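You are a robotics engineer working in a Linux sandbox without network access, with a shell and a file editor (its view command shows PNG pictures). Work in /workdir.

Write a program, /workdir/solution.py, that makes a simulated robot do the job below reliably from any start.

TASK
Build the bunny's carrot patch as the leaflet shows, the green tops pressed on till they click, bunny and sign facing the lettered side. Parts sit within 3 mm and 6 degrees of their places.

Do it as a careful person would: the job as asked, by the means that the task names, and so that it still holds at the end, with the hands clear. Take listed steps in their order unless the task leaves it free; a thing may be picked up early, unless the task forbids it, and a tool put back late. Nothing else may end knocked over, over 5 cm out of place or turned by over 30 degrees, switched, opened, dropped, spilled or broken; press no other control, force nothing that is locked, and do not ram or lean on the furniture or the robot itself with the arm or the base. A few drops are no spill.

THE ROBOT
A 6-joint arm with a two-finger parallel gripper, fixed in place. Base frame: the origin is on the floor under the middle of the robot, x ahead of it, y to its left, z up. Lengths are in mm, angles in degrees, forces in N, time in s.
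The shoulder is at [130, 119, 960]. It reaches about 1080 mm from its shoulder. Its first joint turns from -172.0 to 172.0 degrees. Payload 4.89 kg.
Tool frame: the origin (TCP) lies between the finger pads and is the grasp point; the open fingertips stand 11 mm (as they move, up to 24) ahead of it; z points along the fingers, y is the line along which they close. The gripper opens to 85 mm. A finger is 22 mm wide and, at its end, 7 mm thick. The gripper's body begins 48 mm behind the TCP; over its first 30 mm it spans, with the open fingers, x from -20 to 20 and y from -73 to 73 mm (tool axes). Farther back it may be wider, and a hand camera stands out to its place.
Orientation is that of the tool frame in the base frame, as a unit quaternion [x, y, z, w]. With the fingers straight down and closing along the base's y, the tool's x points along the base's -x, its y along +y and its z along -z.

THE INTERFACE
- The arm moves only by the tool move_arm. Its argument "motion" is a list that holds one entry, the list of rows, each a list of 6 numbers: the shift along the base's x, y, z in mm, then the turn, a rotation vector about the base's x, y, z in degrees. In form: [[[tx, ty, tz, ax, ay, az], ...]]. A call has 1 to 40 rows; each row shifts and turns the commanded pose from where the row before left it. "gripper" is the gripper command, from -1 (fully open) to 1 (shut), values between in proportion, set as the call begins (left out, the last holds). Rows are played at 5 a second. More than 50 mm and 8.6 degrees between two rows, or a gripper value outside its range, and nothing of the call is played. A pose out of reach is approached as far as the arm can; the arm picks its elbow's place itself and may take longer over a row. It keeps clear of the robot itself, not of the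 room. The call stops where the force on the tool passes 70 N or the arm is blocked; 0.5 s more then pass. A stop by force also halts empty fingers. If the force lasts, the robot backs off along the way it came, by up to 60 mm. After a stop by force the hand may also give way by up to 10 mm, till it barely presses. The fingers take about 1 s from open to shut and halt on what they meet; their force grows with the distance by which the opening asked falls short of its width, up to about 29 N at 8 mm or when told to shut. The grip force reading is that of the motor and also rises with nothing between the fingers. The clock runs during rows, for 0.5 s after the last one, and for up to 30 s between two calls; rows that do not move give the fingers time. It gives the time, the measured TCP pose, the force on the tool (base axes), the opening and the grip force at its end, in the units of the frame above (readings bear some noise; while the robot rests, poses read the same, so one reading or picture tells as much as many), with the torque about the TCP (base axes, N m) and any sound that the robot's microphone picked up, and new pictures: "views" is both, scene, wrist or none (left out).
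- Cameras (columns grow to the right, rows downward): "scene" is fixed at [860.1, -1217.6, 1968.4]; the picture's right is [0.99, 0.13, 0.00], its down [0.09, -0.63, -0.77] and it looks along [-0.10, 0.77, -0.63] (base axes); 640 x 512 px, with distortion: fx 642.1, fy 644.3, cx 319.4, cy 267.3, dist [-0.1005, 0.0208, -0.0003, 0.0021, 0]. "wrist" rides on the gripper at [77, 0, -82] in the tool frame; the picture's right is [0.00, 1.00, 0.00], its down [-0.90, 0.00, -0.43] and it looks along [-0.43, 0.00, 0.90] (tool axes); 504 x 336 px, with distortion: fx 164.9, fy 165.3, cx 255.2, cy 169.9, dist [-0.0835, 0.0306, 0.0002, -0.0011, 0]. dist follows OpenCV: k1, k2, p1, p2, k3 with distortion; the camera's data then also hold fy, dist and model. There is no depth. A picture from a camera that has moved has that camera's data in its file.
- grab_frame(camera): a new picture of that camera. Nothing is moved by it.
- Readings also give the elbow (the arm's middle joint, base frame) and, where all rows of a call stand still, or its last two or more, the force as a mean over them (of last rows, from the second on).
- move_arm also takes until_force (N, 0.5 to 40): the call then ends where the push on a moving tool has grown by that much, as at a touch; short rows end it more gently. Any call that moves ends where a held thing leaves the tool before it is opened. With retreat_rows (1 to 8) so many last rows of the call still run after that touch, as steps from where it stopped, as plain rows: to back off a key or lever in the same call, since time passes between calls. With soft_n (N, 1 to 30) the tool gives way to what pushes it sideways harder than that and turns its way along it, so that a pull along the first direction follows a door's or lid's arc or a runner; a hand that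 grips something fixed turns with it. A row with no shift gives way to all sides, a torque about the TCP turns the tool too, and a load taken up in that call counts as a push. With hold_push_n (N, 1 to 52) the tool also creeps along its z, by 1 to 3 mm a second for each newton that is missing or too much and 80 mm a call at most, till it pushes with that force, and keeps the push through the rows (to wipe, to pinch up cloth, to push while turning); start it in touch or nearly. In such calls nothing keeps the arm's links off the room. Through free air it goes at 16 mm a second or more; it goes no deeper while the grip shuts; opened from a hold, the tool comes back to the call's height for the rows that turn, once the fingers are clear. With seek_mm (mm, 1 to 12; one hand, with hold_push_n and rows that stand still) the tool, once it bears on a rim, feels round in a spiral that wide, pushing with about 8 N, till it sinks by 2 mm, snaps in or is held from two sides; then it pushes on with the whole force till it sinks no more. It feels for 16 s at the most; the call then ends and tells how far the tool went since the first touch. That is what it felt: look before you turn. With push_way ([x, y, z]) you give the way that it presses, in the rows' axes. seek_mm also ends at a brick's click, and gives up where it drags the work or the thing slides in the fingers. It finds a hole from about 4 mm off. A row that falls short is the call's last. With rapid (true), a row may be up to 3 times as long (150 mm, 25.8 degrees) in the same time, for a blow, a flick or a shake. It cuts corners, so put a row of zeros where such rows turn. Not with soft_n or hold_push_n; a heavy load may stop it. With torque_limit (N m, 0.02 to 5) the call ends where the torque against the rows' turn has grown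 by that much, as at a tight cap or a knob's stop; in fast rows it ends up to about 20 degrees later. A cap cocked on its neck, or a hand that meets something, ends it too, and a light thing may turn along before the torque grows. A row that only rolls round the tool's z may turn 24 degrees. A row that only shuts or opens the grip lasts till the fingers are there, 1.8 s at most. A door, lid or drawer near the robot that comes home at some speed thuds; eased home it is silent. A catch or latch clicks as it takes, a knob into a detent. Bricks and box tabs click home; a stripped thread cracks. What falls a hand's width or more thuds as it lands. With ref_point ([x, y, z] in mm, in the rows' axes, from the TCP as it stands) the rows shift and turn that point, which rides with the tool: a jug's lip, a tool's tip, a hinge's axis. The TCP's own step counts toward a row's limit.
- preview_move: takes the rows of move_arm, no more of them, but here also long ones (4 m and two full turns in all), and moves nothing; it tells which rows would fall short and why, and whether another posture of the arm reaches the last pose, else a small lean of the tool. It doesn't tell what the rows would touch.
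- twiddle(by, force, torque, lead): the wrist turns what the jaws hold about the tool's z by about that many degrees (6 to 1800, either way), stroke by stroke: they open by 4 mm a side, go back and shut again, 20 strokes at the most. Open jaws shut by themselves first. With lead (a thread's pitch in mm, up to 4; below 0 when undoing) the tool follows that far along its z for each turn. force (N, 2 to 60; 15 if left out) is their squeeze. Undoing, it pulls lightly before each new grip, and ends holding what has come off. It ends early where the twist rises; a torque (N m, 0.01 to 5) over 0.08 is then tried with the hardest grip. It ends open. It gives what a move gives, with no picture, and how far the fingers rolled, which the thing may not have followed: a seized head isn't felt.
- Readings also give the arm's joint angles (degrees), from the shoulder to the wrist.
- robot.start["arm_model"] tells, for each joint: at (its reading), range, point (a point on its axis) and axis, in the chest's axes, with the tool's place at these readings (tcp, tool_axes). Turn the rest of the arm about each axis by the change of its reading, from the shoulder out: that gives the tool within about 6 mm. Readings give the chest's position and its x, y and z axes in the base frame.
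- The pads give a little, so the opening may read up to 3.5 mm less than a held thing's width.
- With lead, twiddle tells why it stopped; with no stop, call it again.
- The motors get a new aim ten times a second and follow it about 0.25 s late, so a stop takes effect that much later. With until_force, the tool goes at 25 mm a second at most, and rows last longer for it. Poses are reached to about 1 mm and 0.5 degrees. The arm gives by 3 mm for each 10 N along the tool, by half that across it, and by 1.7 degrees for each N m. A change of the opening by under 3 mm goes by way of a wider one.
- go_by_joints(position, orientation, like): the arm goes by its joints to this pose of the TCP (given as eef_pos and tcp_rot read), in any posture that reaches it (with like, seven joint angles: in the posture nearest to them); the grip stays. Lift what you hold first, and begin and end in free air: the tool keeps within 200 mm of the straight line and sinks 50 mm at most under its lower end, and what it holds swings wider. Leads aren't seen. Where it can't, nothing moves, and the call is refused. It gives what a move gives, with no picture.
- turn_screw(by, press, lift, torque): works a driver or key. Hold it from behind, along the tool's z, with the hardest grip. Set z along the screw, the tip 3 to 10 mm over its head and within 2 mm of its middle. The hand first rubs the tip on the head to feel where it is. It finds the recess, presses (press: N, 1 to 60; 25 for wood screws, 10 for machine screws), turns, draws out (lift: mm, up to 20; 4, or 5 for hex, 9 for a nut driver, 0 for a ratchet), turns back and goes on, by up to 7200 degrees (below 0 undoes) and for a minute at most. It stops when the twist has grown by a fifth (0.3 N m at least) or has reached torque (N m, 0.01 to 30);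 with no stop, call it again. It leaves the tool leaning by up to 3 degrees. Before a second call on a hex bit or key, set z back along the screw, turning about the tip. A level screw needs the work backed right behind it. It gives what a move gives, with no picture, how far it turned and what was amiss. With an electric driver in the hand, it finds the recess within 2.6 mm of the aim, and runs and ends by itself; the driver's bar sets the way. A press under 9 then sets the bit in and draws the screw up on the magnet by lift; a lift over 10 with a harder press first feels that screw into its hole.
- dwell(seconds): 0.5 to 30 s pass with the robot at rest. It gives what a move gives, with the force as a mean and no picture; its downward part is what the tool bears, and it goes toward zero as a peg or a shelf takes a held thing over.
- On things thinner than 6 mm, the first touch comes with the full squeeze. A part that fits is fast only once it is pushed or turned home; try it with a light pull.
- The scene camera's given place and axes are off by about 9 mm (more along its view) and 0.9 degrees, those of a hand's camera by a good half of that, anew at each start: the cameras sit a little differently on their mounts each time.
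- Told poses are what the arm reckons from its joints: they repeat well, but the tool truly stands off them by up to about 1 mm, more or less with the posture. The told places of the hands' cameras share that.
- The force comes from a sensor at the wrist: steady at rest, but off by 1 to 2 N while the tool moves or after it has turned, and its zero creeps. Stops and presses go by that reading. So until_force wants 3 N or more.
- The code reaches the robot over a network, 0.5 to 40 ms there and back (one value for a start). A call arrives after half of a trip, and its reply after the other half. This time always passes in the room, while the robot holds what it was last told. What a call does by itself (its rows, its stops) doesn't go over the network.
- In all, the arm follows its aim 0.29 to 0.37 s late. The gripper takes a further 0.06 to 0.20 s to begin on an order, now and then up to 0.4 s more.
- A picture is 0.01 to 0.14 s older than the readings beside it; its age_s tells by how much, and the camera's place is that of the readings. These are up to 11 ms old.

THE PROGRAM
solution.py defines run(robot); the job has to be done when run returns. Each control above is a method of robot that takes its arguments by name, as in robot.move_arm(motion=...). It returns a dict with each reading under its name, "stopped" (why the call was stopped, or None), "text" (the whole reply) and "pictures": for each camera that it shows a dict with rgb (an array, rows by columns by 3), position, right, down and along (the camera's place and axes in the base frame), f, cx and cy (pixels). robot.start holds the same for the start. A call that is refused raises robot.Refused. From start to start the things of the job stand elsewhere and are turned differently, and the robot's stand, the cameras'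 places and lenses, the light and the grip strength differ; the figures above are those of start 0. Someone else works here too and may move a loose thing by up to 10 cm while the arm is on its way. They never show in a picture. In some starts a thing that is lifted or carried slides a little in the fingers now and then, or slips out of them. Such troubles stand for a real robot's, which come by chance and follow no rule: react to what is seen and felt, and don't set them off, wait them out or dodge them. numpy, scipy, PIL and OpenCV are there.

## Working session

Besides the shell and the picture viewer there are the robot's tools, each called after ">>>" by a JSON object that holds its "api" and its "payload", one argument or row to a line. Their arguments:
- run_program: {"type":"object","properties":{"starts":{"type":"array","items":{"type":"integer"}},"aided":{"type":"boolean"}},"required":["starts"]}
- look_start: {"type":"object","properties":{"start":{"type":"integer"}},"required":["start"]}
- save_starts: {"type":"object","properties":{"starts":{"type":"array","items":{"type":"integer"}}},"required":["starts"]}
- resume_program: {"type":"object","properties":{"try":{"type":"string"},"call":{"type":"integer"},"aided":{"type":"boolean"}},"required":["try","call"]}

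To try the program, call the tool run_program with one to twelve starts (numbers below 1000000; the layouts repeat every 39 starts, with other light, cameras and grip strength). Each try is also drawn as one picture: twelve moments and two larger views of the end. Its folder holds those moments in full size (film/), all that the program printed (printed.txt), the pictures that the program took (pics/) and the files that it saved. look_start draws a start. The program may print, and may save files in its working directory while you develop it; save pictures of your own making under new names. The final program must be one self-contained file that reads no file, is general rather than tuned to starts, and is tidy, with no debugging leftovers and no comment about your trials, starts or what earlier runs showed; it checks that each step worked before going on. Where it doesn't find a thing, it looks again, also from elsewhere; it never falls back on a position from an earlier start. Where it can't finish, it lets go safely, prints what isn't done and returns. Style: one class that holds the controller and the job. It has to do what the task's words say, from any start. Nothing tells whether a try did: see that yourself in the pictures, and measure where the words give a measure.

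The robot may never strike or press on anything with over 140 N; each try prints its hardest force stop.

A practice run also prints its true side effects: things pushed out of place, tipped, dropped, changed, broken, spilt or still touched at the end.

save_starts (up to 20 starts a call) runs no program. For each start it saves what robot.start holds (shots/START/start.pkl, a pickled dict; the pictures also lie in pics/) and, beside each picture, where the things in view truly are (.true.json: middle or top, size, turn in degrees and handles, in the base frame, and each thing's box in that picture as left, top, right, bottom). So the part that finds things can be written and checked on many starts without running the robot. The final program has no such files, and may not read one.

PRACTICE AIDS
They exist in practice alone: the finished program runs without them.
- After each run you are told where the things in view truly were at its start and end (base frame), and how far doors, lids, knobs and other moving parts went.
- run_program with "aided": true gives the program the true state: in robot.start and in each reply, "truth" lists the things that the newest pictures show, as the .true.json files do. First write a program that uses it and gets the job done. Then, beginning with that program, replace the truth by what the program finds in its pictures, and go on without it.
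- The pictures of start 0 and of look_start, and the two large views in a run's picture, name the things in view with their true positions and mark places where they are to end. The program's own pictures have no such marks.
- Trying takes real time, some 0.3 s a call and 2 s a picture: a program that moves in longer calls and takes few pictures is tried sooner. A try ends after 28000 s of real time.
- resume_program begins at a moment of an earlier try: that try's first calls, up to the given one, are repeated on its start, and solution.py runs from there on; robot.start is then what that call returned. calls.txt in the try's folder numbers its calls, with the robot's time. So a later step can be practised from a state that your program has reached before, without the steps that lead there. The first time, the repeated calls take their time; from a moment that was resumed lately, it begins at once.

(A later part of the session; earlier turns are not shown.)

```bash
cd /workdir; cat src/05_init.py src/2*.py src/30*.py
```

```text
    def __init__(self, robot):
        self.robot = robot
        self.reply = robot.start
        self.random = np.random.default_rng(0)
        self.finger_cache = {}
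        self.shapes = self.build_shapes()
        self.things = []
        self.held, self.clicked = None, False
        self.table = TABLE
        self.green = None
        self.bed = self.leaflet = self.rack = self.tray = None
        self.overview, self.excused = [], []
        self.command = self.tool()
        data, eye = robot.start['pictures']['wrist'], np.eye(4)
        eye[:3, :3] = Rotation.from_matrix(np.array([data['right'], data['down'], data['along']]).T).as_matrix()
        eye[:3, 3] = data['position']
        self.told_mount = np.linalg.inv(self.command) @ eye
        self.mount = self.told_mount.copy()
    # ------------------------------------------------------------------ the kit and the hand

    def build_shapes(self):
        def ring(x, y, z, radius):
            return [(u, v, z) for u, v in self.oval(x, y, radius, radius, count=20)], (0, 0, 1), DARK

        def frame(x, y, z, length, width):
            corners = ((-1, -1), (1, -1), (1, 1), (-1, 1))
            return [(x + a * length / 2, y + b * width / 2, z) for a, b in corners], (0, 0, 1), DARK

        bodies = [self.box(-113, 113, -79, 79, 0, BED_TOP)]
        for a in (-1, 1):
            for b in (-1, 1):
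                for x0, x1, y0, y1 in ((96.1, 109.8, 62.1, 75.8), (90.1, 96.1, 69.8, 75.8),
                                       (103.8, 109.8, 56.1, 62.1), (90.1, 96.1, 56.1, 62.1)):
                    bodies.append(self.box(a * x0, a * x1, b * y0, b * y1, BED_TOP, POST_TOP))
        marks = [ring(x, y, BED_TOP, 9.4) for x, y in CARROT_HOLES]
        marks += [frame(*SIGN_HOLE, BED_TOP, 15.6, 9.6), frame(*BUNNY_HOLE, BED_TOP, 29.6, 15.6)]
        shapes = {'bed': self.shape(bodies, marks)}
        shapes['rack'] = self.shape([self.box(-107.5, 107.5, -95, 95, 0, RACK_TOP)], step=4)
        marks = [ring(x, 0, TRAY_TOP, 9.4) for x, _ in TRAY_PEGS] + [frame(45, 70, TRAY_TOP, 29.6, 15.6)]
        shapes['tray'] = self.shape([self.box(-95, 95, -105, 105, 0, TRAY_TOP)], marks, 3)
        for kind, length, count in (('long fence', 190, 10), ('short fence', 122, 7)):
            bodies = [self.box(6 - length / 2, length / 2 - 6, -1.9, 1.9, z, z + 8) for z in (9.1, 29.5)]
            for x in np.linspace(-0.5, 0.5, count) * (length - 12.9):
                picket = ((-6.45, 0), (6.45, 0), (6.45, 45.4), (0, 52.2), (-6.45, 45.4))
                bodies.append(self.slab([(x + u, z) for u, z in picket], 5.7))
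            shapes[kind] = self.shape(bodies, step=2)
        shapes['sign'] = self.shape([self.box(-7, 7, -4, 4, 0, 101), self.box(-29, 29, -4, 4, 100, 130)], step=2)
        bodies = [self.box(-13.8, 13.8, -7, 7, 0, 40), self.slab(self.oval(0, 50, 22.5, 25.6), 14),
                  self.slab(self.oval(0, 84.3, 16.8, 15.2), 14)]
        bodies += [self.slab(self.oval(9.5 * side, 112.2, 5.9, 19.1, 10.2 * side), 13) for side in (-1, 1)]
        shapes['bunny'] = self.shape(bodies, step=2)
        bodies = [self.lathe(((7.9, 0), (8.6, 22))),
                  self.lathe(((8.6, 22), (10.2, 32), (11.6, 42), (12.6, 52), (13.2, 61), (13, 67), (9.2, 73))),
                  self.lathe(((3, 72), (3, 79.5), (1.7, 82)), 16)]
        shapes['carrot'] = self.shape(bodies, step=1.5, tints=[(1, 0, -1)] * 2)
        leaf = self.lathe(((2.6, 0), (3.3, 11), (3.0, 22), (0.6, 31.5)), 10)
        bodies = [self.apply(self.pose(yaw=yaw) @ self.twist((1.9, 0, 17), (0, 17.6, 0)), leaf)
                  for yaw in range(0, 360, 72)]
        shapes['top'] = self.shape([self.lathe(((7.5, 0), (7.5, 19.7)))] + bodies, step=1.5, tints=[(-0.5, 1, -0.7)] * 6)
        plan = self.apply(LEAFLET_FACE, ((53, 0, 15), (149, 0, 15), (149, 0, 85), (53, 0, 85)))
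        shapes['leaflet'] = self.shape([self.apply(LEAFLET_FACE, self.box(-210, 210, 0.1, 1, 0, 297))],
                                       [(plan, -LEAFLET_FACE[:3, 1], DARK)], 6)
        self.add_blocks(shapes)
        self.add_probes(shapes)
        return shapes

    def add_blocks(self, shapes):
        """Rough bodies to keep clear of: frame, half sizes and the radius of the upright edges."""
        def block(half_x, half_y, low, high, x=0.0, y=0.0, corner=0.0, frame=np.eye(4)):
            return frame @ self.pose(x, y, (low + high) / 2), np.array([half_x, half_y, (high - low) / 2]), corner

        for shape in shapes.values():
            shape.blocks = [block(shape.high[0], shape.high[1], 0, shape.high[2])]
        shapes['bed'].blocks = [block(113, 79, 0, BED_TOP)] + [block(10, 10, 0, POST_TOP, x, y)
                                                               for x in (-100, 100) for y in (-66, 66)]
        shapes['sign'].blocks = [block(7, 4, 0, 100), block(29, 4, 100, 130)]
        shapes['bunny'].blocks = [block(22.5, 7, 0, 72), block(17, 7, 72, 131)]
        shapes['carrot'].blocks = [block(0, 0, 0, 73, corner=13.3), block(0, 0, 73, 82, corner=3)]
        shapes['top'].blocks = [block(0, 0, 0, 47, corner=11.5)]
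        shapes['leaflet'].blocks = [block(212, 20, 0, 299, y=19, frame=LEAFLET_FACE), block(212, 97, 0, 12),
                                    block(212, 35, 0, 267, y=65), block(1500, 200, 0, 1500, y=300)]

    def add_probes(self, shapes):
        """Points that show a colour (weight above 0) or lie beside it (below 0), for the coarse search."""
        def border(half_x, half_y, z):
            parts = (-0.85, -0.3, 0.3, 0.85)
            return np.vstack([self.grid(np.multiply(parts, half_x), (-half_y, half_y), (z,)),
                              self.grid((-half_x, half_x), np.multiply(parts, half_y), (z,))])

        for kind, colour in (('bed', 'walnut'), ('rack', 'pine'), ('tray', 'pine')):
            x, y, z = np.minimum(shapes[kind].high, (200, 200, BED_TOP))
            shapes[kind].probes = [(colour, 1.0, np.vstack([[(0, 0, z)], border(x - 9, y - 9, z)])),
                                   (colour, -0.5, border(x + 12, y + 12, z)), ('table', 0.5, border(x + 14, y + 14, 0))]
        shapes['bed'].probes.append(('white', 0.3, self.grid((-103, 103), (-69, 69), (POST_TOP - 8,))))
        for kind in ('long fence', 'short fence'):
            x = shapes[kind].high[0]
            shapes[kind].probes = [('white', 1.0, self.grid(np.array([0, -0.9, -0.45, 0.45, 0.9]) * x, (0,), (33, 13))),
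                                   ('white', -0.5, np.vstack([self.grid((-x - 14, x + 14), (0,), (33, 13)),
                                                              self.grid((-0.6 * x, 0.6 * x), (0,), (-12, 64))]))]
        shapes['sign'].probes = [('yellow', 1.0, self.grid((0, -22, 22), (0,), (108, 122))),
                                 ('pine', 0.4, self.grid((0,), (0,), (25, 50, 75))),
                                 ('yellow', -0.5, self.grid((-38, 0, 38), (0,), (90, 140)))]
        inner = [(0, 0, 50), (0, 0, 8), (0, 0, 25), (-15, 0, 50), (15, 0, 50), (0, 0, 70), (-9, 0, 85), (9, 0, 85),
                 (-10, 0, 114), (10, 0, 114)]
        outer = np.vstack([self.grid((-32, 32), (0,), (20, 55, 100)), self.grid((0,), (-20, 20), (20, 55, 100))])
        shapes['bunny'].probes = [('beige', 1.0, np.array(inner, float)), ('beige', -0.4, outer)]
        shapes['carrot'].probes = [('orange', 1.0, self.grid((0,), (0,), (50, 8, 22, 36, 66))),
                                   ('orange', -0.4, self.lathe(((22, 25), (26, 60)), 6))]
        for kind in ('bunny', 'carrot'):
            shapes[kind].probes.append(('table', 0.5, self.lathe(((30, 0), (55, 0)), 6)))
        shapes['top'].probes = [('leaf', 1.0, self.grid((0,), (0,), (18, 5, 28))),
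                                ('leaf', -0.4, self.lathe(((20, 15),), 6))]
        paper = np.vstack([self.grid((-180, -25, 25, 180), (0,), (25, 65)), self.grid((-185, -85, 15, 120), (0,), (105, 245))])
        drawings = np.vstack([self.grid((-152, -51, 51, 152), (0,), (132, 213)),
                              self.grid((-120, -85, 75, 125), (0,), (45,))])
        ground = np.vstack([self.grid((-195, -100, 0, 100, 195), (-112,), (0,)), self.grid((-228, 228), (-85,), (0,))])
        plan = self.grid((101, 72, 130), (0,), (45, 32))
        shapes['leaflet'].probes = [(colour, share, self.apply(LEAFLET_FACE, points)) for colour, share, points in
                                    (('walnut', 0.7, plan), ('white', 1.0, paper), ('white', -1.0, drawings))]
        shapes['leaflet'].probes.append(('table', 0.7, ground))

    @staticmethod
    def finger_tip(width):
        """How far the fingertips stand ahead of the TCP at this opening."""
        return 24 - 57 + np.sqrt(57 ** 2 - (width / 2 - 5.5) ** 2)

    def finger_solids(self, width):
        """The fingers, their links and the palm as the hand camera sees them, in the tool frame."""
        width = round(width)
        if width not in self.finger_cache:
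            y, tip = width / 2, self.finger_tip(width)
            parts = ((11.5, ((y, tip), (y + 8, tip), (y + 15, tip - 12), (y + 15, tip - 38), (y, tip - 38))),
                     (19.5, ((y + 1, tip - 43), (y + 8, tip - 37), (y + 16, tip - 43), (22, -85), (6, -85))),
                     (14, ((y + 8, tip - 40), (y + 24, tip - 48), (y + 31, tip - 55), (73, -85), (60, -100),
                           (20, -85))))
            bodies = [self.box(-19, 19, -20, 20, -80, -49), self.lathe([(38, -72 - 4 * k) for k in range(16)], 24)]
            for side in (-1, 1):
                for half, outline in parts:
                    bodies.append([(x, side * u, z) for u, z in outline for x in (-half, half)])
            self.finger_cache[width] = [self.solid(np.array(body, float)) for body in bodies]
        return self.finger_cache[width]

    # ------------------------------------------------------------------ pictures

    def make_view(self, reply):
        """A picture of the hand camera with its lens, the tool's pose, and its colours in two forms."""
        data = reply['pictures']['wrist']
        rgb = np.asarray(data['rgb'], np.float32)[..., :3]
        view = Record(rgb=rgb, tool=self.tool(), width=self.reply['width'],
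                      focal=np.array([data['f'], data.get('fy', data['f'])]),
                      centre=np.array([data['cx'], data['cy']]), dist=np.array(data.get('dist', np.zeros(5)), float))
        view.linear = cv2.GaussianBlur((rgb / 255) ** 2, (0, 0), 0.6)
        view.log = np.log(cv2.GaussianBlur(rgb, (0, 0), 0.8) + 12)
        view.colours = {}
        return view

    def eye(self, view):
        return view.tool @ self.mount

    def project(self, view, points):
        """Pixels of points in the base frame; what the lens can't see lands far outside."""
        eye = self.eye(view)
        q = (points - eye[:3, 3]) @ eye[:3, :3]
        depth = np.maximum(q[..., 2], 1e-3)
        x, y = np.clip(q[..., 0] / depth, -4, 4), np.clip(q[..., 1] / depth, -4, 4)
        k1, k2, p1, p2, k3 = view.dist
        r = x * x + y * y
        gain = 1 + r * (k1 + r * (k2 + r * k3))
        uv = np.stack([x * gain + 2 * p1 * x * y + p2 * (r + 2 * x * x),
                       y * gain + p1 * (r + 2 * y * y) + 2 * p2 * x * y], -1) * view.focal + view.centre
        limit = 1.5 * np.sum((np.array(view.rgb.shape[1::-1]) / 2 / view.focal) ** 2)
        uv[(q[..., 2] < 5) | (r > limit)] = -1000.0
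        return uv

    @staticmethod
    def sample(image, uv, method=cv2.INTER_LINEAR):
        flat = np.asarray(uv, np.float32).reshape(-1, 2)
        count = len(flat)
        grid = np.zeros((count // 1024 + 1, 1024, 2), np.float32)
        grid.reshape(-1, 2)[:count] = flat
        values = cv2.remap(image, grid, None, method, borderMode=cv2.BORDER_REPLICATE)
        return values.reshape((-1,) + image.shape[2:])[:count].reshape(np.shape(uv)[:-1] + image.shape[2:])

    @staticmethod
    def inside(view, uv, margin=3):
        rows, columns = view.rgb.shape[:2]
        return (uv[..., 0] > margin) & (uv[..., 0] < columns - 1 - margin) & \
            (uv[..., 1] > margin) & (uv[..., 1] < rows - 1 - margin)

    def pose_in(self, view, thing):
        return view.tool @ thing.in_hand if thing.in_hand is not None else thing.pose

    def in_sight(self, view, points, skip=()):
        """Which points lie in the picture, screened neither by the hand nor by a known thing."""
        seen = self.inside(view, self.project(view, points))
        eye = self.eye(view)[:3, 3]
        screens = [(self.pose_in(view, thing), self.shapes[thing.kind].solids) for thing in self.things
                   if thing not in skip]
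        for pose, solids in screens + [(view.tool, self.finger_solids(view.width))]:
            if seen.any():
                back = np.linalg.inv(pose)
                seen[seen] = ~self.hidden(self.apply(back, eye), self.apply(back, points[seen]), solids)
        return seen

    def own_edges(self, view, thing):
        """The edge rows that the thing turns to the camera, with the outward side in columns 9 to 11."""
        shape, pose = self.shapes[thing.kind], self.pose_in(view, thing)
        eye = self.apply(np.linalg.inv(pose), self.eye(view)[:3, 3])
        edges = shape.edges
        sight = eye - edges[:, :3]
        sight /= np.linalg.norm(sight, axis=1)[:, None]
        first, second = np.sum(edges[:, 6:9] * sight, 1), np.sum(edges[:, 9:12] * sight, 1)
        mark = edges[:, 16] > 0
        outline = ~mark & (first * second < 0)
        sharp = np.sum(edges[:, 6:9] * edges[:, 9:12], 1) < 0.75
        crease = ~mark & sharp & (np.minimum(first, second) > 0.15)
        end_on = np.abs(np.sum(edges[:, 3:6] * sight, 1)) > 0.97
        keep = (outline | crease | (mark & (first > 0.2))) & ~end_on
        edges, crease, mark = edges[keep], crease[keep], mark[keep]
        edges[~mark, 9:12] += edges[~mark, 6:9]
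        beyond = eye + 3 * (edges[:, :3] + 0.5 * edges[:, 9:12] - eye)
        inner = ~mark & (crease | self.hidden(eye, beyond, shape.solids))
        edges[inner, 12:15] = 0
        edges[inner & (thing.kind not in HOLDERS), 15] *= 0.5
        edges[mark, 15] *= 2
        return edges[~self.hidden(eye, edges[:, :3], shape.solids)]

    def visible_edges(self, view, thing):
        """The thing's edge rows that show in the picture."""
        pose = self.pose_in(view, thing)
        edges = self.own_edges(view, thing) if thing.in_hand is None else thing.noted
        edges = edges[self.in_sight(view, self.apply(pose, edges[:, :3]), [thing])]
        return edges if thing.in_hand is None else self.against_bed(view, self.apply(pose, edges[:, :3]), edges)

    def against_bed(self, view, points, edges):
        """Edges of a held part: those before a post are dropped, those before a hole are lighter than it."""
        back = np.linalg.inv(self.bed.pose)
        eye, points = self.apply(back, self.eye(view)[:3, 3]), self.apply(back, points)
        fall = np.maximum(eye[2] - points[:, 2:], 1e-3)
        on_bed, on_posts = (eye + (points - eye) * (eye[2] - z) / fall for z in (BED_TOP, POST_TOP))
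        holes = np.array(CARROT_HOLES + (SIGN_HOLE, BUNNY_HOLE))
        at_hole = np.linalg.norm(on_bed[:, None, :2] - holes, axis=2).min(1) < 22
        edges[at_hole & (points[:, 2] < BED_TOP + 40) & ~edges[:, 12:15].any(1), 12:15] = LIGHT
        at_post = np.all(np.abs(np.abs(on_posts[:, :2]) - (100, 66)) < 14, 1)
        return edges[~(at_post & (points[:, 2] < POST_TOP + 40))]

    def edge_geometry(self, view, thing, edges):
        """For edge rows: points, pixels, outward normals, pixel motion per mm, and weights."""
        pose = self.pose_in(view, thing)
        points = self.apply(pose, edges[:, :3])
        uv = self.project(view, points)
        rate = np.stack([self.project(view, points + 0.1 * axis) - uv for axis in np.eye(3)], -1) / 0.1
        tangent = np.einsum('nij,nj->ni', rate, edges[:, 3:6] @ pose[:3, :3].T)
        size = np.linalg.norm(tangent, axis=1) + 1e-9
        normal = np.c_[tangent[:, 1], -tangent[:, 0]] / size[:, None]
        outward = np.einsum('nij,nj->ni', rate, edges[:, 9:12] @ pose[:3, :3].T)
        normal *= np.where(np.sum(normal * outward, 1) < 0, -1, 1)[:, None]
        return points, uv, normal, rate, edges[:, 15] * np.minimum(size, 1.5)

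    @staticmethod
    def edge_strength(step, tint):
        """From 0 to 1: how much a step of log colour, inner less outer, looks like this edge."""
        size = np.linalg.norm(step, axis=-1)
        agree = np.sum(step * tint, -1) >= 0
        return size ** 2 / (size ** 2 + 0.12 ** 2) * np.where(agree, 1.0, 0.1)

    def find_edges(self, view, uv, normal, tint, reach):
        """Along each normal: the offset in pixels of the likeliest edge, and its strength."""
        offsets = np.arange(-np.ceil(reach) - 1.5, np.ceil(reach) + 1.6, 0.5)
        line = uv[:, None] + offsets[None, :, None] * normal[:, None]
        side = 0.7 * np.c_[-normal[:, 1], normal[:, 0]][:, None]
        profile = (self.sample(view.linear, line + side, cv2.INTER_CUBIC) +
                   self.sample(view.linear, line - side, cv2.INTER_CUBIC)).clip(0) / 2
        size = np.linalg.norm(profile[:, :-2] - profile[:, 2:], axis=2)
        log = np.log(255 * np.sqrt(profile) + 12)
        step = 2 * (log[:, 1:-3] - log[:, 3:-1])
        strength, contrast = self.edge_strength(step, tint[:, None]), np.linalg.norm(step, axis=2)
        before, here, after = size[:, :-2], size[:, 1:-1], size[:, 2:]
        peak = (here >= before) & (here > after)
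        where = offsets[2:-2] + 0.25 * (before - after) / np.minimum(before - 2 * here + after, -1e-9) * peak
        merit = peak * strength * np.sqrt(contrast)
        best = np.argmax(merit * np.exp(-0.5 * (where / (0.6 * reach)) ** 2), 1)
        index = np.arange(len(uv))
        return where[index, best], (peak * strength)[index, best]

    @staticmethod
    def twist_rate(points, frame):
        """How points move per mm and degree of a shift and turn in a frame's own axes."""
        axes = frame[:3, :3].T
        turn = np.radians(np.cross(axes[None], (points - frame[:3, 3])[:, None]))
        return np.concatenate([np.broadcast_to(axes, turn.shape), turn], 1).transpose(0, 2, 1)

    def nudge(self, thing, change, pivot):
        """Moves the thing's estimate by a shift and turn about a frame that rides on it."""
        motion = pivot @ self.twist(change[:3], change[3:]) @ np.linalg.inv(pivot)
        if thing.in_hand is not None:
            thing.in_hand = thing.in_hand @ motion
        else:
            self.shift(thing, thing.pose @ motion)

    def shift(self, thing, pose):
        """Sets a thing's estimate; what stands in it goes along."""
        for rider in self.riders(thing):
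            self.shift(rider, pose @ np.linalg.inv(thing.pose) @ rider.pose)
        thing.pose = pose

    def riders(self, thing):
        return [other for other in self.things if other.holder is thing]

    def align(self, views, thing, spread, pivot=np.eye(4), tries=1500):
        """Coarse search round the estimate for the pose whose edges meet those of the pictures."""
        spread = np.array(spread, float)
        for scale in (1.0, 0.35):
            changes = self.random.uniform(-1, 1, (tries, 6)) * spread * scale
            changes[0] = 0
            score = np.zeros(tries)
            for view in views:
                edges = self.visible_edges(view, thing)
                if not len(edges):
                    continue
                share = max(1, len(edges) * len(views) // 500)
                edges = edges[::share]
                points, uv, normal, rate, weight = self.edge_geometry(view, thing, edges)
                motion = rate @ self.twist_rate(points, self.pose_in(view, thing) @ pivot)
                moved = uv + np.einsum('nij,hj->hni', motion, changes)
                span = 1.0 + scale
                step = self.sample(view.log, moved - span * normal) - self.sample(view.log, moved + span * normal)
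                score += share * self.edge_strength(step / span, edges[:, 12:15]) @ weight
            score *= 1 - 0.02 * np.sum((changes / np.maximum(spread, 1e-6)) ** 2, 1)
            self.nudge(thing, changes[np.argmax(score)], pivot)

    def refine(self, views, thing, spread, pivot=np.eye(4), mount_spread=None, reaches=(3, 2, 1.5, 1.2, 1.2)):
        """Least squares on edges for a thing's pose and, if asked, the hand camera's mount.

        The spreads are the expected errors of the estimates. Gives the share of the edges that were
        met, the amount of edge in sight and the remaining uncertainty of the pose.
        """
        jitter = [0.3, 0.3, 0.3, 0.03, 0.03, 0.03] if len(views) > 1 and thing.in_hand is None else np.zeros(6)
        prior = np.r_[spread, np.zeros(6) if mount_spread is None else mount_spread, np.tile(jitter, len(views))]
        prior = 1 / np.maximum(prior, 1e-4) ** 2
        total, sighted = np.zeros(len(prior)), []
        met, amount, normal_matrix = 0.0, 0.0, np.diag(prior)
        for count, reach in enumerate(reaches):
            if count in (0, 2):
                sighted = [self.visible_edges(view, thing) for view in views]
            rows, misses, weights, amount = [], [], [], 0.0
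            for k, (view, edges) in enumerate(zip(views, sighted)):
                if not len(edges):
                    continue
                points, uv, normal, rate, weight = self.edge_geometry(view, thing, edges)
                across = np.einsum('ni,nij->nj', normal, rate)[:, None]
                row = np.zeros((len(uv), len(prior)))
                row[:, :6] = (across @ self.twist_rate(points, self.pose_in(view, thing) @ pivot))[:, 0]
                camera = -(across @ self.twist_rate(points, self.eye(view)))[:, 0]
                row[:, 6:12] = camera
                own = slice(12 + 6 * k, 18 + 6 * k)
                row[:, own] = camera
                uv = uv + (camera @ total[own])[:, None] * normal
                miss, strength = self.find_edges(view, uv, normal, edges[:, 12:15], reach)
                rows.append(row)
                misses.append(miss)
                weights.append(weight * strength)
                amount += weight.sum()
            if not rows:
                return Record(support=0.0, amount=0.0, error=np.array(spread, float))
            rows, misses, weights = np.vstack(rows), np.concatenate(misses), np.concatenate(weights)
            change = np.zeros(len(prior))
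            for _ in range(6):
                trust = weights / (1 + ((misses - rows @ change) / (0.3 * reach)) ** 2) ** 2 / 0.6 ** 2
                normal_matrix = rows.T @ (rows * trust[:, None]) + np.diag(prior)
                change = np.linalg.solve(normal_matrix, rows.T @ (trust * misses) - prior * total)
            met = weights[np.abs(misses - rows @ change) < 0.7].sum()
            total += change
            self.nudge(thing, change[:6] * (np.array(spread) > 0), pivot)
            if mount_spread is not None:
                self.mount = self.mount @ self.twist(change[6:9], change[9:12])
        return Record(support=met / amount, amount=amount, error=np.sqrt(np.diag(np.linalg.inv(normal_matrix)))[:6])
```

```bash
cd /workdir; cat src/35*.py src/40*.py
```

```text
    # ------------------------------------------------------------------ finding things by their colours

    @staticmethod
    def hues(view):
        log = np.log(cv2.GaussianBlur(view.rgb, (0, 0), 0.9) + 4)
        return np.stack([log[..., 0] - log[..., 1], log[..., 2] - log[..., 1], log[..., 1]], -1)

    def learn_green(self, views):
        """Takes the table's green, the commonest greenish colour, as the measure for all colours."""
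        hues = np.concatenate([self.hues(view)[::2, ::2].reshape(-1, 3) for view in views])
        weight = np.clip(-hues[:, 0] - hues[:, 1] - 0.12, 0, 0.12) * (hues[:, 2] > np.log(55))
        counts, reds, blues = np.histogram2d(hues[:, 0], hues[:, 1], 100, ((-0.6, 0.4), (-0.6, 0.4)), weights=weight)
        red, blue = np.unravel_index(np.argmax(cv2.GaussianBlur(counts, (0, 0), 1.5)), counts.shape)
        near = np.hypot(hues[:, 0] - reds[red] - 0.005, hues[:, 1] - blues[blue] - 0.005) < 0.035
        self.green = np.median(hues[near & (weight > 0)], 0)

    def colour_map(self, view, name):
        if name not in view.colours:
            red, blue, red_spread, blue_spread, dark, light = COLOURS[name]
            hues = self.hues(view) - self.green
            distance = ((hues[..., 0] - red) / red_spread) ** 2 + ((hues[..., 1] - blue) / blue_spread) ** 2
            lit = np.clip(np.minimum(hues[..., 2] - dark, light - hues[..., 2]) / 0.15 + 0.5, 0, 1)
            view.colours[name] = (lit / (1 + (distance / 2.5) ** 2)).astype(np.float32)
        return view.colours[name]

    def open_area(self, view, screens):
        """A mask of the picture that is 0 on the hand and on the given things."""
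        mask = np.ones(view.rgb.shape[:2], np.uint8)
        bodies = [(self.pose_in(view, thing), self.shapes[thing.kind].solids) for thing in screens]
        for pose, solids in bodies + [(view.tool, self.finger_solids(view.width))]:
            for body in solids:
                uv = self.project(view, self.apply(pose, body.outline))
                uv = uv[uv[:, 0] > -999].round().astype(np.int32)
                if len(uv) > 2:
                    cv2.fillConvexPoly(mask, cv2.convexHull(uv), 0)
        mask[[0, -1]] = mask[:, [0, -1]] = 0
        return cv2.erode(mask, np.ones((3, 3), np.uint8)).astype(np.float32)

    def colour_score(self, views, masks, probes, poses):
        """For each pose: how well the probes meet their colours, 1 at best."""
        score = np.zeros(len(poses))
        for colour, share, local in probes:
            points = np.einsum('nij,kj->nki', poses[:, :3, :3], local) + poses[:, None, :3, 3]
            met, amount = np.full(len(poses), 0.15 * (share < 0)), np.full(len(poses), 0.15)
            for view, mask in zip(views, masks):
                uv = self.project(view, points)
                distance = np.linalg.norm(poses[:, :3, 3] - self.eye(view)[:3, 3], axis=1)
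                weight = self.sample(mask, uv) * np.minimum(450 / distance, 1)[:, None] ** 2 / len(local)
                met += np.sum(weight * self.sample(self.colour_map(view, colour), uv), 1)
                amount += weight.sum(1)
            score += abs(share) * np.log(0.05 + 0.95 * (met / amount if share > 0 else 1 - met / amount))
        return np.exp(score / sum(abs(share) for _, share, _ in probes))

    def scatter(self, pose, spread, count, pivot):
        """Random poses round this one; the spread is along the base's axes, about the pivot point."""
        changes = self.random.normal(size=(count, 6)) * spread
        changes[0] = 0
        turns, middle = Rotation.from_rotvec(changes[:, 3:], degrees=True).as_matrix(), self.apply(pose, pivot)
        poses = np.tile(pose, (count, 1, 1))
        poses[:, :3, :3] = turns @ pose[:3, :3]
        poses[:, :3, 3] = turns @ (pose[:3, 3] - middle) + middle + changes[:, :3]
        return poses

    def candidates(self, views, thing, centre, radius, stances, yaws, count, screens, loose=0.0):
        """The likeliest poses of a thing within a circle, by colour: a list of (score, pose).

        A stance is the thing's pose at the origin; loose (0 or 1) lets height and lean vary too.
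        """
        shape, back = self.shapes[thing.kind], np.linalg.inv(thing.pose)
        probes = list(shape.probes)
        for rider in self.riders(thing):
            probes += [(colour, 0.15 * share, self.apply(back @ rider.pose, local))
                       for colour, share, local in self.shapes[rider.kind].probes]
        masks = [self.open_area(view, screens) for view in views]
        step = float(np.clip(shape.high[0] / 8, 6, 14))
        offsets = np.arange(-radius, radius + 1, step)
        cells = np.stack(np.meshgrid(offsets, offsets, [0.0]), -1).reshape(-1, 3)
        cells = cells[np.hypot(cells[:, 0], cells[:, 1]) <= radius] + np.r_[centre[:2], 0]
        colour, _, local = probes[0]
        trials = []
        for stance in stances:
            core = np.tile(self.pose(z=self.apply(stance, local[0])[2]), (len(cells), 1, 1))
            core[:, :3, 3] += cells
            seen = self.colour_score(views, masks, [(colour, 1.0, self.lathe(((step / 2, 0),), 3))], core)
            likely = cells[np.argsort(-seen)[:min(np.sum(seen > 0.2), 2500)]]
            for yaw in yaws:
                poses = np.tile(self.pose(yaw=yaw) @ stance, (len(likely), 1, 1))
                poses[:, :2, 3] += likely[:, :2] - self.apply(self.pose(yaw=yaw) @ stance, local[0])[:2]
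                trials.append(poses)
        trials = np.concatenate(trials)
        scores = self.colour_score(views, masks, probes, trials) if len(trials) else np.zeros(0)
        spread = np.array([step / 2, step / 2, 5 * loose, 10 * loose, 10 * loose, 6.0 * (len(yaws) > 1)])
        found = []
        while len(found) < count and len(scores) and scores.max() > 0.25:
            pose = first = trials[np.argmax(scores)]
            for scale in (1.0, 1.0, 0.5, 0.3):
                poses = self.scatter(pose, scale * spread, 200, local[0])
                fine = self.colour_score(views, masks, probes, poses)
                pose = poses[np.argmax(fine)]
            found.append((fine.max(), pose))
            apart = np.linalg.norm(trials[:, :3, 3] - first[:3, 3], axis=1) > 5 * step
            turned = np.einsum('nij,ij->n', trials[:, :3, :3], first[:3, :3]) < 1 + 2 * np.cos(np.radians(40))
            trials, scores = trials[apart | turned], scores[apart | turned]
        return sorted(found, key=lambda entry: -entry[0])

    # ------------------------------------------------------------------ the arm

    @staticmethod
    def joints_for(tool):
        """Turn, shoulder, elbow, pitch, side lean and roll for a tool pose, and the reach to spare."""
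        axis = tool[:3, 2]
        wrist = tool[:3, 3] - HAND * axis - SHOULDER
        turn = np.arctan2(wrist[1], wrist[0]) - np.arcsin(OFFSET / max(np.hypot(*wrist[:2]), OFFSET))
        out, left = np.array([np.cos(turn), np.sin(turn), 0]), np.array([-np.sin(turn), np.cos(turn), 0])
        back = np.cross(left, axis)
        back /= np.linalg.norm(back)
        u, v = (wrist + WRIST * back) @ out, wrist[2] + WRIST * back[2]
        span = np.hypot(u, v)
        elbow = np.arccos(np.clip((span ** 2 - UPPER_ARM ** 2 - FOREARM ** 2) / (2 * UPPER_ARM * FOREARM), -1, 1))
        shoulder = np.arctan2(v, u) + np.arctan2(FOREARM * np.sin(elbow), UPPER_ARM + FOREARM * np.cos(elbow))
        roll = np.arctan2(np.cross(back, tool[:3, 0]) @ axis, back @ tool[:3, 0])
        angles = turn, shoulder, elbow, np.arctan2(axis @ out, -axis[2]), np.arcsin(axis @ left), roll
        return np.degrees(angles), UPPER_ARM + FOREARM - span

    @staticmethod
    def arm_at(joints):
        """The tool pose at these joints, and points along the wrist and forearm."""
        turn, shoulder, elbow, pitch, side, roll = np.radians(joints)
        out, left = np.array([np.cos(turn), np.sin(turn), 0]), np.array([-np.sin(turn), np.cos(turn), 0])
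        up = np.array([0, 0, 1.0])
        knee = SHOULDER + UPPER_ARM * (np.cos(shoulder) * out + np.sin(shoulder) * up)
        end = knee + FOREARM * (np.cos(shoulder - elbow) * out + np.sin(shoulder - elbow) * up)
        axis = np.cos(side) * (np.sin(pitch) * out - np.cos(pitch) * up) + np.sin(side) * left
        back = -np.cos(pitch) * out - np.sin(pitch) * up
        wrist = end + OFFSET * left - WRIST * back
        across = np.cos(roll) * back + np.sin(roll) * np.cross(axis, back)
        tool = np.eye(4)
        tool[:3] = np.c_[across, np.cross(axis, across), axis, wrist + HAND * axis]
        links = [end + part * (knee - end) for part in (0.1, 0.2, 0.3)]
        links += [end + part * left for part in (-25, 15, 55, 95, OFFSET)]
        links += [wrist + part * back for part in (0, 50, 125)] + [wrist + part * axis for part in (-25, 40, 75)]
        return tool, np.array(links)

    def reachable(self, tool, spare=SPARE_REACH):
        joints, room = self.joints_for(tool)
        return room >= spare and abs(joints[5]) < ROLL_LIMIT and abs(joints[4]) < 65 and joints[3] > -55 and joints[2] < 160

    def hand_spheres(self, width):
        """Spheres (x, y, z, radius) in the tool frame that cover the hand and its camera."""
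        y, tip = width / 2, self.finger_tip(width)
        shut = np.radians(47 * (1 - width / 85) - 7)
        spheres = [(80, 0, -98, 32), (50, 0, -115, 30), (0, 0, -68, 24), (0, 0, -100, 43), (0, 0, -130, 46)]
        pad = ((y, tip), (y + 7.5, tip), (y + 11, tip - 6), (y + 14, tip - 13), (y + 14, tip - 22),
               (y + 15, tip - 32), (y, tip - 12), (y, tip - 25))
        outer = np.linspace((y + 25.5, tip - 51), (30.6 + 31.7 * np.cos(shut), 31.7 * np.sin(shut) - 83.5), 6)
        inner = np.linspace((y + 7.5, tip - 44), (13, -77.5), 5)
        for side in (-1, 1):
            spheres += [(x, side * u, z, 0) for u, z in pad for x in (-11, -5.5, 0, 5.5, 11)]
            spheres += [(x, side * u, z, 8) for u, z in outer for x in (-7.5, 7.5)]
            spheres += [(x, side * u, z, 7) for u, z in inner for x in (-14, 0, 14)]
        return np.array(spheres, float)

    def clearance(self, tools, width, load=None, things=None):
        """The least gap between the arm, with its load (kind, pose in the hand), and the table and things."""
        spheres = self.hand_spheres(width)
        points, radii = [], []
        for tool in tools:
            links = self.arm_at(self.joints_for(tool)[0])[1]
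            points += [self.apply(tool, spheres[:, :3]), links]
            radii += [spheres[:, 3], np.full(len(links), LINK_RADIUS)]
        points, radii = np.vstack(points), np.concatenate(radii)
        gap = np.min(points[:, 2] - radii) - self.table
        if load is not None:
            edges = self.shapes[load[0]].edges
            body = np.vstack([self.apply(tool @ load[1], edges[::len(edges) // 120 + 1, :3]) for tool in tools])
            points, radii = np.vstack([points, body]), np.r_[radii, np.zeros(len(body))]
        return min(gap, self.gaps(points, radii, self.others() if things is None else things).min())

    def others(self, *skipped):
        """The known things that are neither in the hand nor among the skipped ones."""
        return [thing for thing in self.things if thing.in_hand is None and thing not in skipped]

    def gaps(self, points, radii, things):
        """For each sphere, the gap to the nearest of the things."""
        gaps = np.full(len(points), 200.0)
        for thing in things:
            for frame, half, corner in self.shapes[thing.kind].blocks:
                frame = thing.pose @ frame
                q = np.maximum(np.abs((points - frame[:3, 3]) @ frame[:3, :3]) - half, 0)
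                flat = np.maximum(np.hypot(q[:, 0], q[:, 1]) - corner, 0)
                gaps = np.minimum(gaps, np.hypot(flat, q[:, 2]) - radii)
        return gaps

    def within_reach(self, tool):
        """The pose, drawn in towards the base as far as the arm's length asks."""
        tool = tool.copy()
        inward = np.r_[SHOULDER[:2] - tool[:2, 3], 0]
        for _ in range(4):
            lack = SPARE_REACH + 0.5 - self.joints_for(tool)[1]
            if lack > 0:
                tool[:3, 3] += 1.1 * lack * inward / np.linalg.norm(inward)
        return tool

    def column(self, tool, load=None):
        """Poses from this one up, till hand and load are above all the parts; an empty hand first draws back."""
        points = self.hand_spheres(40)
        lowest = np.min(self.apply(tool, points[:, :3])[:, 2] - points[:, 3])
        if load is not None:
            lowest = min(lowest, self.apply(tool @ load[1], self.shapes[load[0]].edges[:, :3])[:, 2].min())
        rise = max(self.table + ABOVE_PARTS - lowest, 0.0)
        poses = []
        for way in (0, 6, 12, 20, 30, DRAW_BACK, 56, 72, 90, 110, 135):
            back = min(way, DRAW_BACK) if load is None else 0.0
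            poses.append(self.pose(z=way - back) @ tool @ self.pose(z=-back))
            if poses[-1][2, 3] >= tool[2, 3] + rise:
                break
        poses[-1] = self.pose(z=tool[2, 3] + rise - poses[-1][2, 3]) @ poses[-1]
        return [self.within_reach(pose) for pose in poses]

    def sweep(self, stops):
        """Tool poses one row apart along which the joints run evenly from stop to stop."""
        poses = []
        for start, goal in zip(stops, stops[1:]):
            first, last = self.joints_for(start)[0], self.joints_for(goal)[0]
            fine = [self.arm_at(first + part * (last - first))[0] for part in np.linspace(0, 1, 9)]
            steps = np.array([self.row(a, b) for a, b in zip(fine, fine[1:])])
            size = np.maximum(np.linalg.norm(steps[:, :3], axis=1) / ROW_SHIFT,
                              np.linalg.norm(steps[:, 3:], axis=1) / ROW_TURN)
            count = int(np.ceil(1.05 * 8 * size.max() + 1e-6))
            poses += [self.arm_at(first + k / count * (last - first))[0] for k in range(1, count)] + [goal]
        return poses

    def route(self, start, goal, width, load=None):
        """A free way between two poses above the parts; a higher and nearer one if need be."""
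        wanted = min(25.0, self.clearance([start, goal], width, load) - 1.0)
        best, best_gap = None, 2.0
        detours = [()] + [((rise, draw),) for rise, draw in ((30, 0), (40, 60), (90, 60), (120, 140), (200, 220))]
        for detour in detours:
            stops = [start]
            for rise, draw in detour:
                for tool in (start, goal):
                    inward = SHOULDER[:2] - tool[:2, 3]
                    radius = np.linalg.norm(inward)
                    shift = inward / radius * np.clip(radius - 380, 0, draw)
                    stops.append(self.within_reach(self.pose(*shift, rise) @ tool))
            poses = self.sweep(stops + [goal])
            gap = self.clearance(poses, width, load)
            if gap >= wanted:
                return poses
            if gap > best_gap:
                best, best_gap = poses, gap
        return best

    # ------------------------------------------------------------------ moving

    def tool(self):
        tool = np.eye(4)
        tool[:3, :3] = Rotation.from_quat(self.reply['tcp_rot']).as_matrix()
        tool[:3, 3] = self.reply['eef_pos']
        return tool

    def load(self):
        return None if self.held is None else (self.held.kind, self.held.in_hand)

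    @staticmethod
    def row(start, goal):
        turn = Rotation.from_matrix(goal[:3, :3] @ start[:3, :3].T).as_rotvec(degrees=True)
        return np.r_[goal[:3, 3] - start[:3, 3], turn]

    def play(self, rows, **options):
        """Plays the rows and keeps the commanded pose, which the tool meets within the arm's dead band."""
        self.reply = self.robot.move_arm(motion=[[[float(v) for v in row] for row in rows]], **options)
        self.clicked |= any(word in str(self.reply.get('heard')) for word in ('snap', 'click'))
        tool, command = self.tool(), self.command.copy()
        for row in rows:
            command[:3, :3] = self.twist(turn=row[3:])[:3, :3] @ command[:3, :3]
            command[:3, 3] += row[:3]
        if self.reply['stopped']:
            command[2, 3] = tool[2, 3]
        lag = self.untwist(np.linalg.inv(tool) @ command)
        lag = np.clip(lag, -DEAD_BAND, DEAD_BAND) * np.all(np.abs(lag) < 4 * DEAD_BAND)
        self.command = tool @ self.twist(lag[:3], lag[3:])
        if self.held is not None and self.reply['width'] < self.held.width - 4:
            thing, self.held = self.held, None
            thing.pose, thing.in_hand, thing.lost = tool @ thing.in_hand, None, True
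            raise Missing(thing)
        return self.reply['stopped']

    def follow(self, poses, step=ROW_SHIFT, **options):
        """Moves through the poses. Gives the reason if the arm stopped on the way."""
        poses = list(poses)
        while poses:
            rows, last = [], self.command
            while poses and len(rows) < 39:
                row = self.row(last, poses[0])
                count = int(max(1, np.ceil(np.linalg.norm(row[:3]) / step), np.ceil(np.linalg.norm(row[3:]) / ROW_TURN)))
                taken = min(count, 39 - len(rows))
                rows += [row / count] * taken
                if taken == count:
                    last = poses.pop(0)
            if self.play(rows + [np.zeros(6)], **options):
                return self.reply['stopped']
        return None

    def way_to(self, goal):
        """Poses that lead up from here and above the parts to a pose that is above them too."""
        way_up = self.column(self.command, self.load())
        poses = self.route(way_up[-1], goal, self.reply['width'], self.load())
        return None if poses is None else way_up[1:-1:2] + way_up[-1:] + poses

    def go(self, poses, step=ROW_SHIFT, **options):
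        if self.follow(poses, step, **options):
            raise Trouble('the arm stopped on its way: ' + str(self.reply['stopped']))
        if np.linalg.norm(self.row(self.tool(), poses[-1])) > 6:
            raise Trouble('the arm fell short of its aim')

    def travel(self, goal):
        poses = self.way_to(goal)
        if poses is None:
            raise Trouble('there is no free way for the arm')
        self.go(poses)

    def set_width(self, width):
        self.play([np.zeros(6)], gripper=float(np.clip(1 - 2 * width / 85, -1, 1)))

    def look(self):
        return self.make_view(self.robot.grab_frame(camera='wrist'))
```

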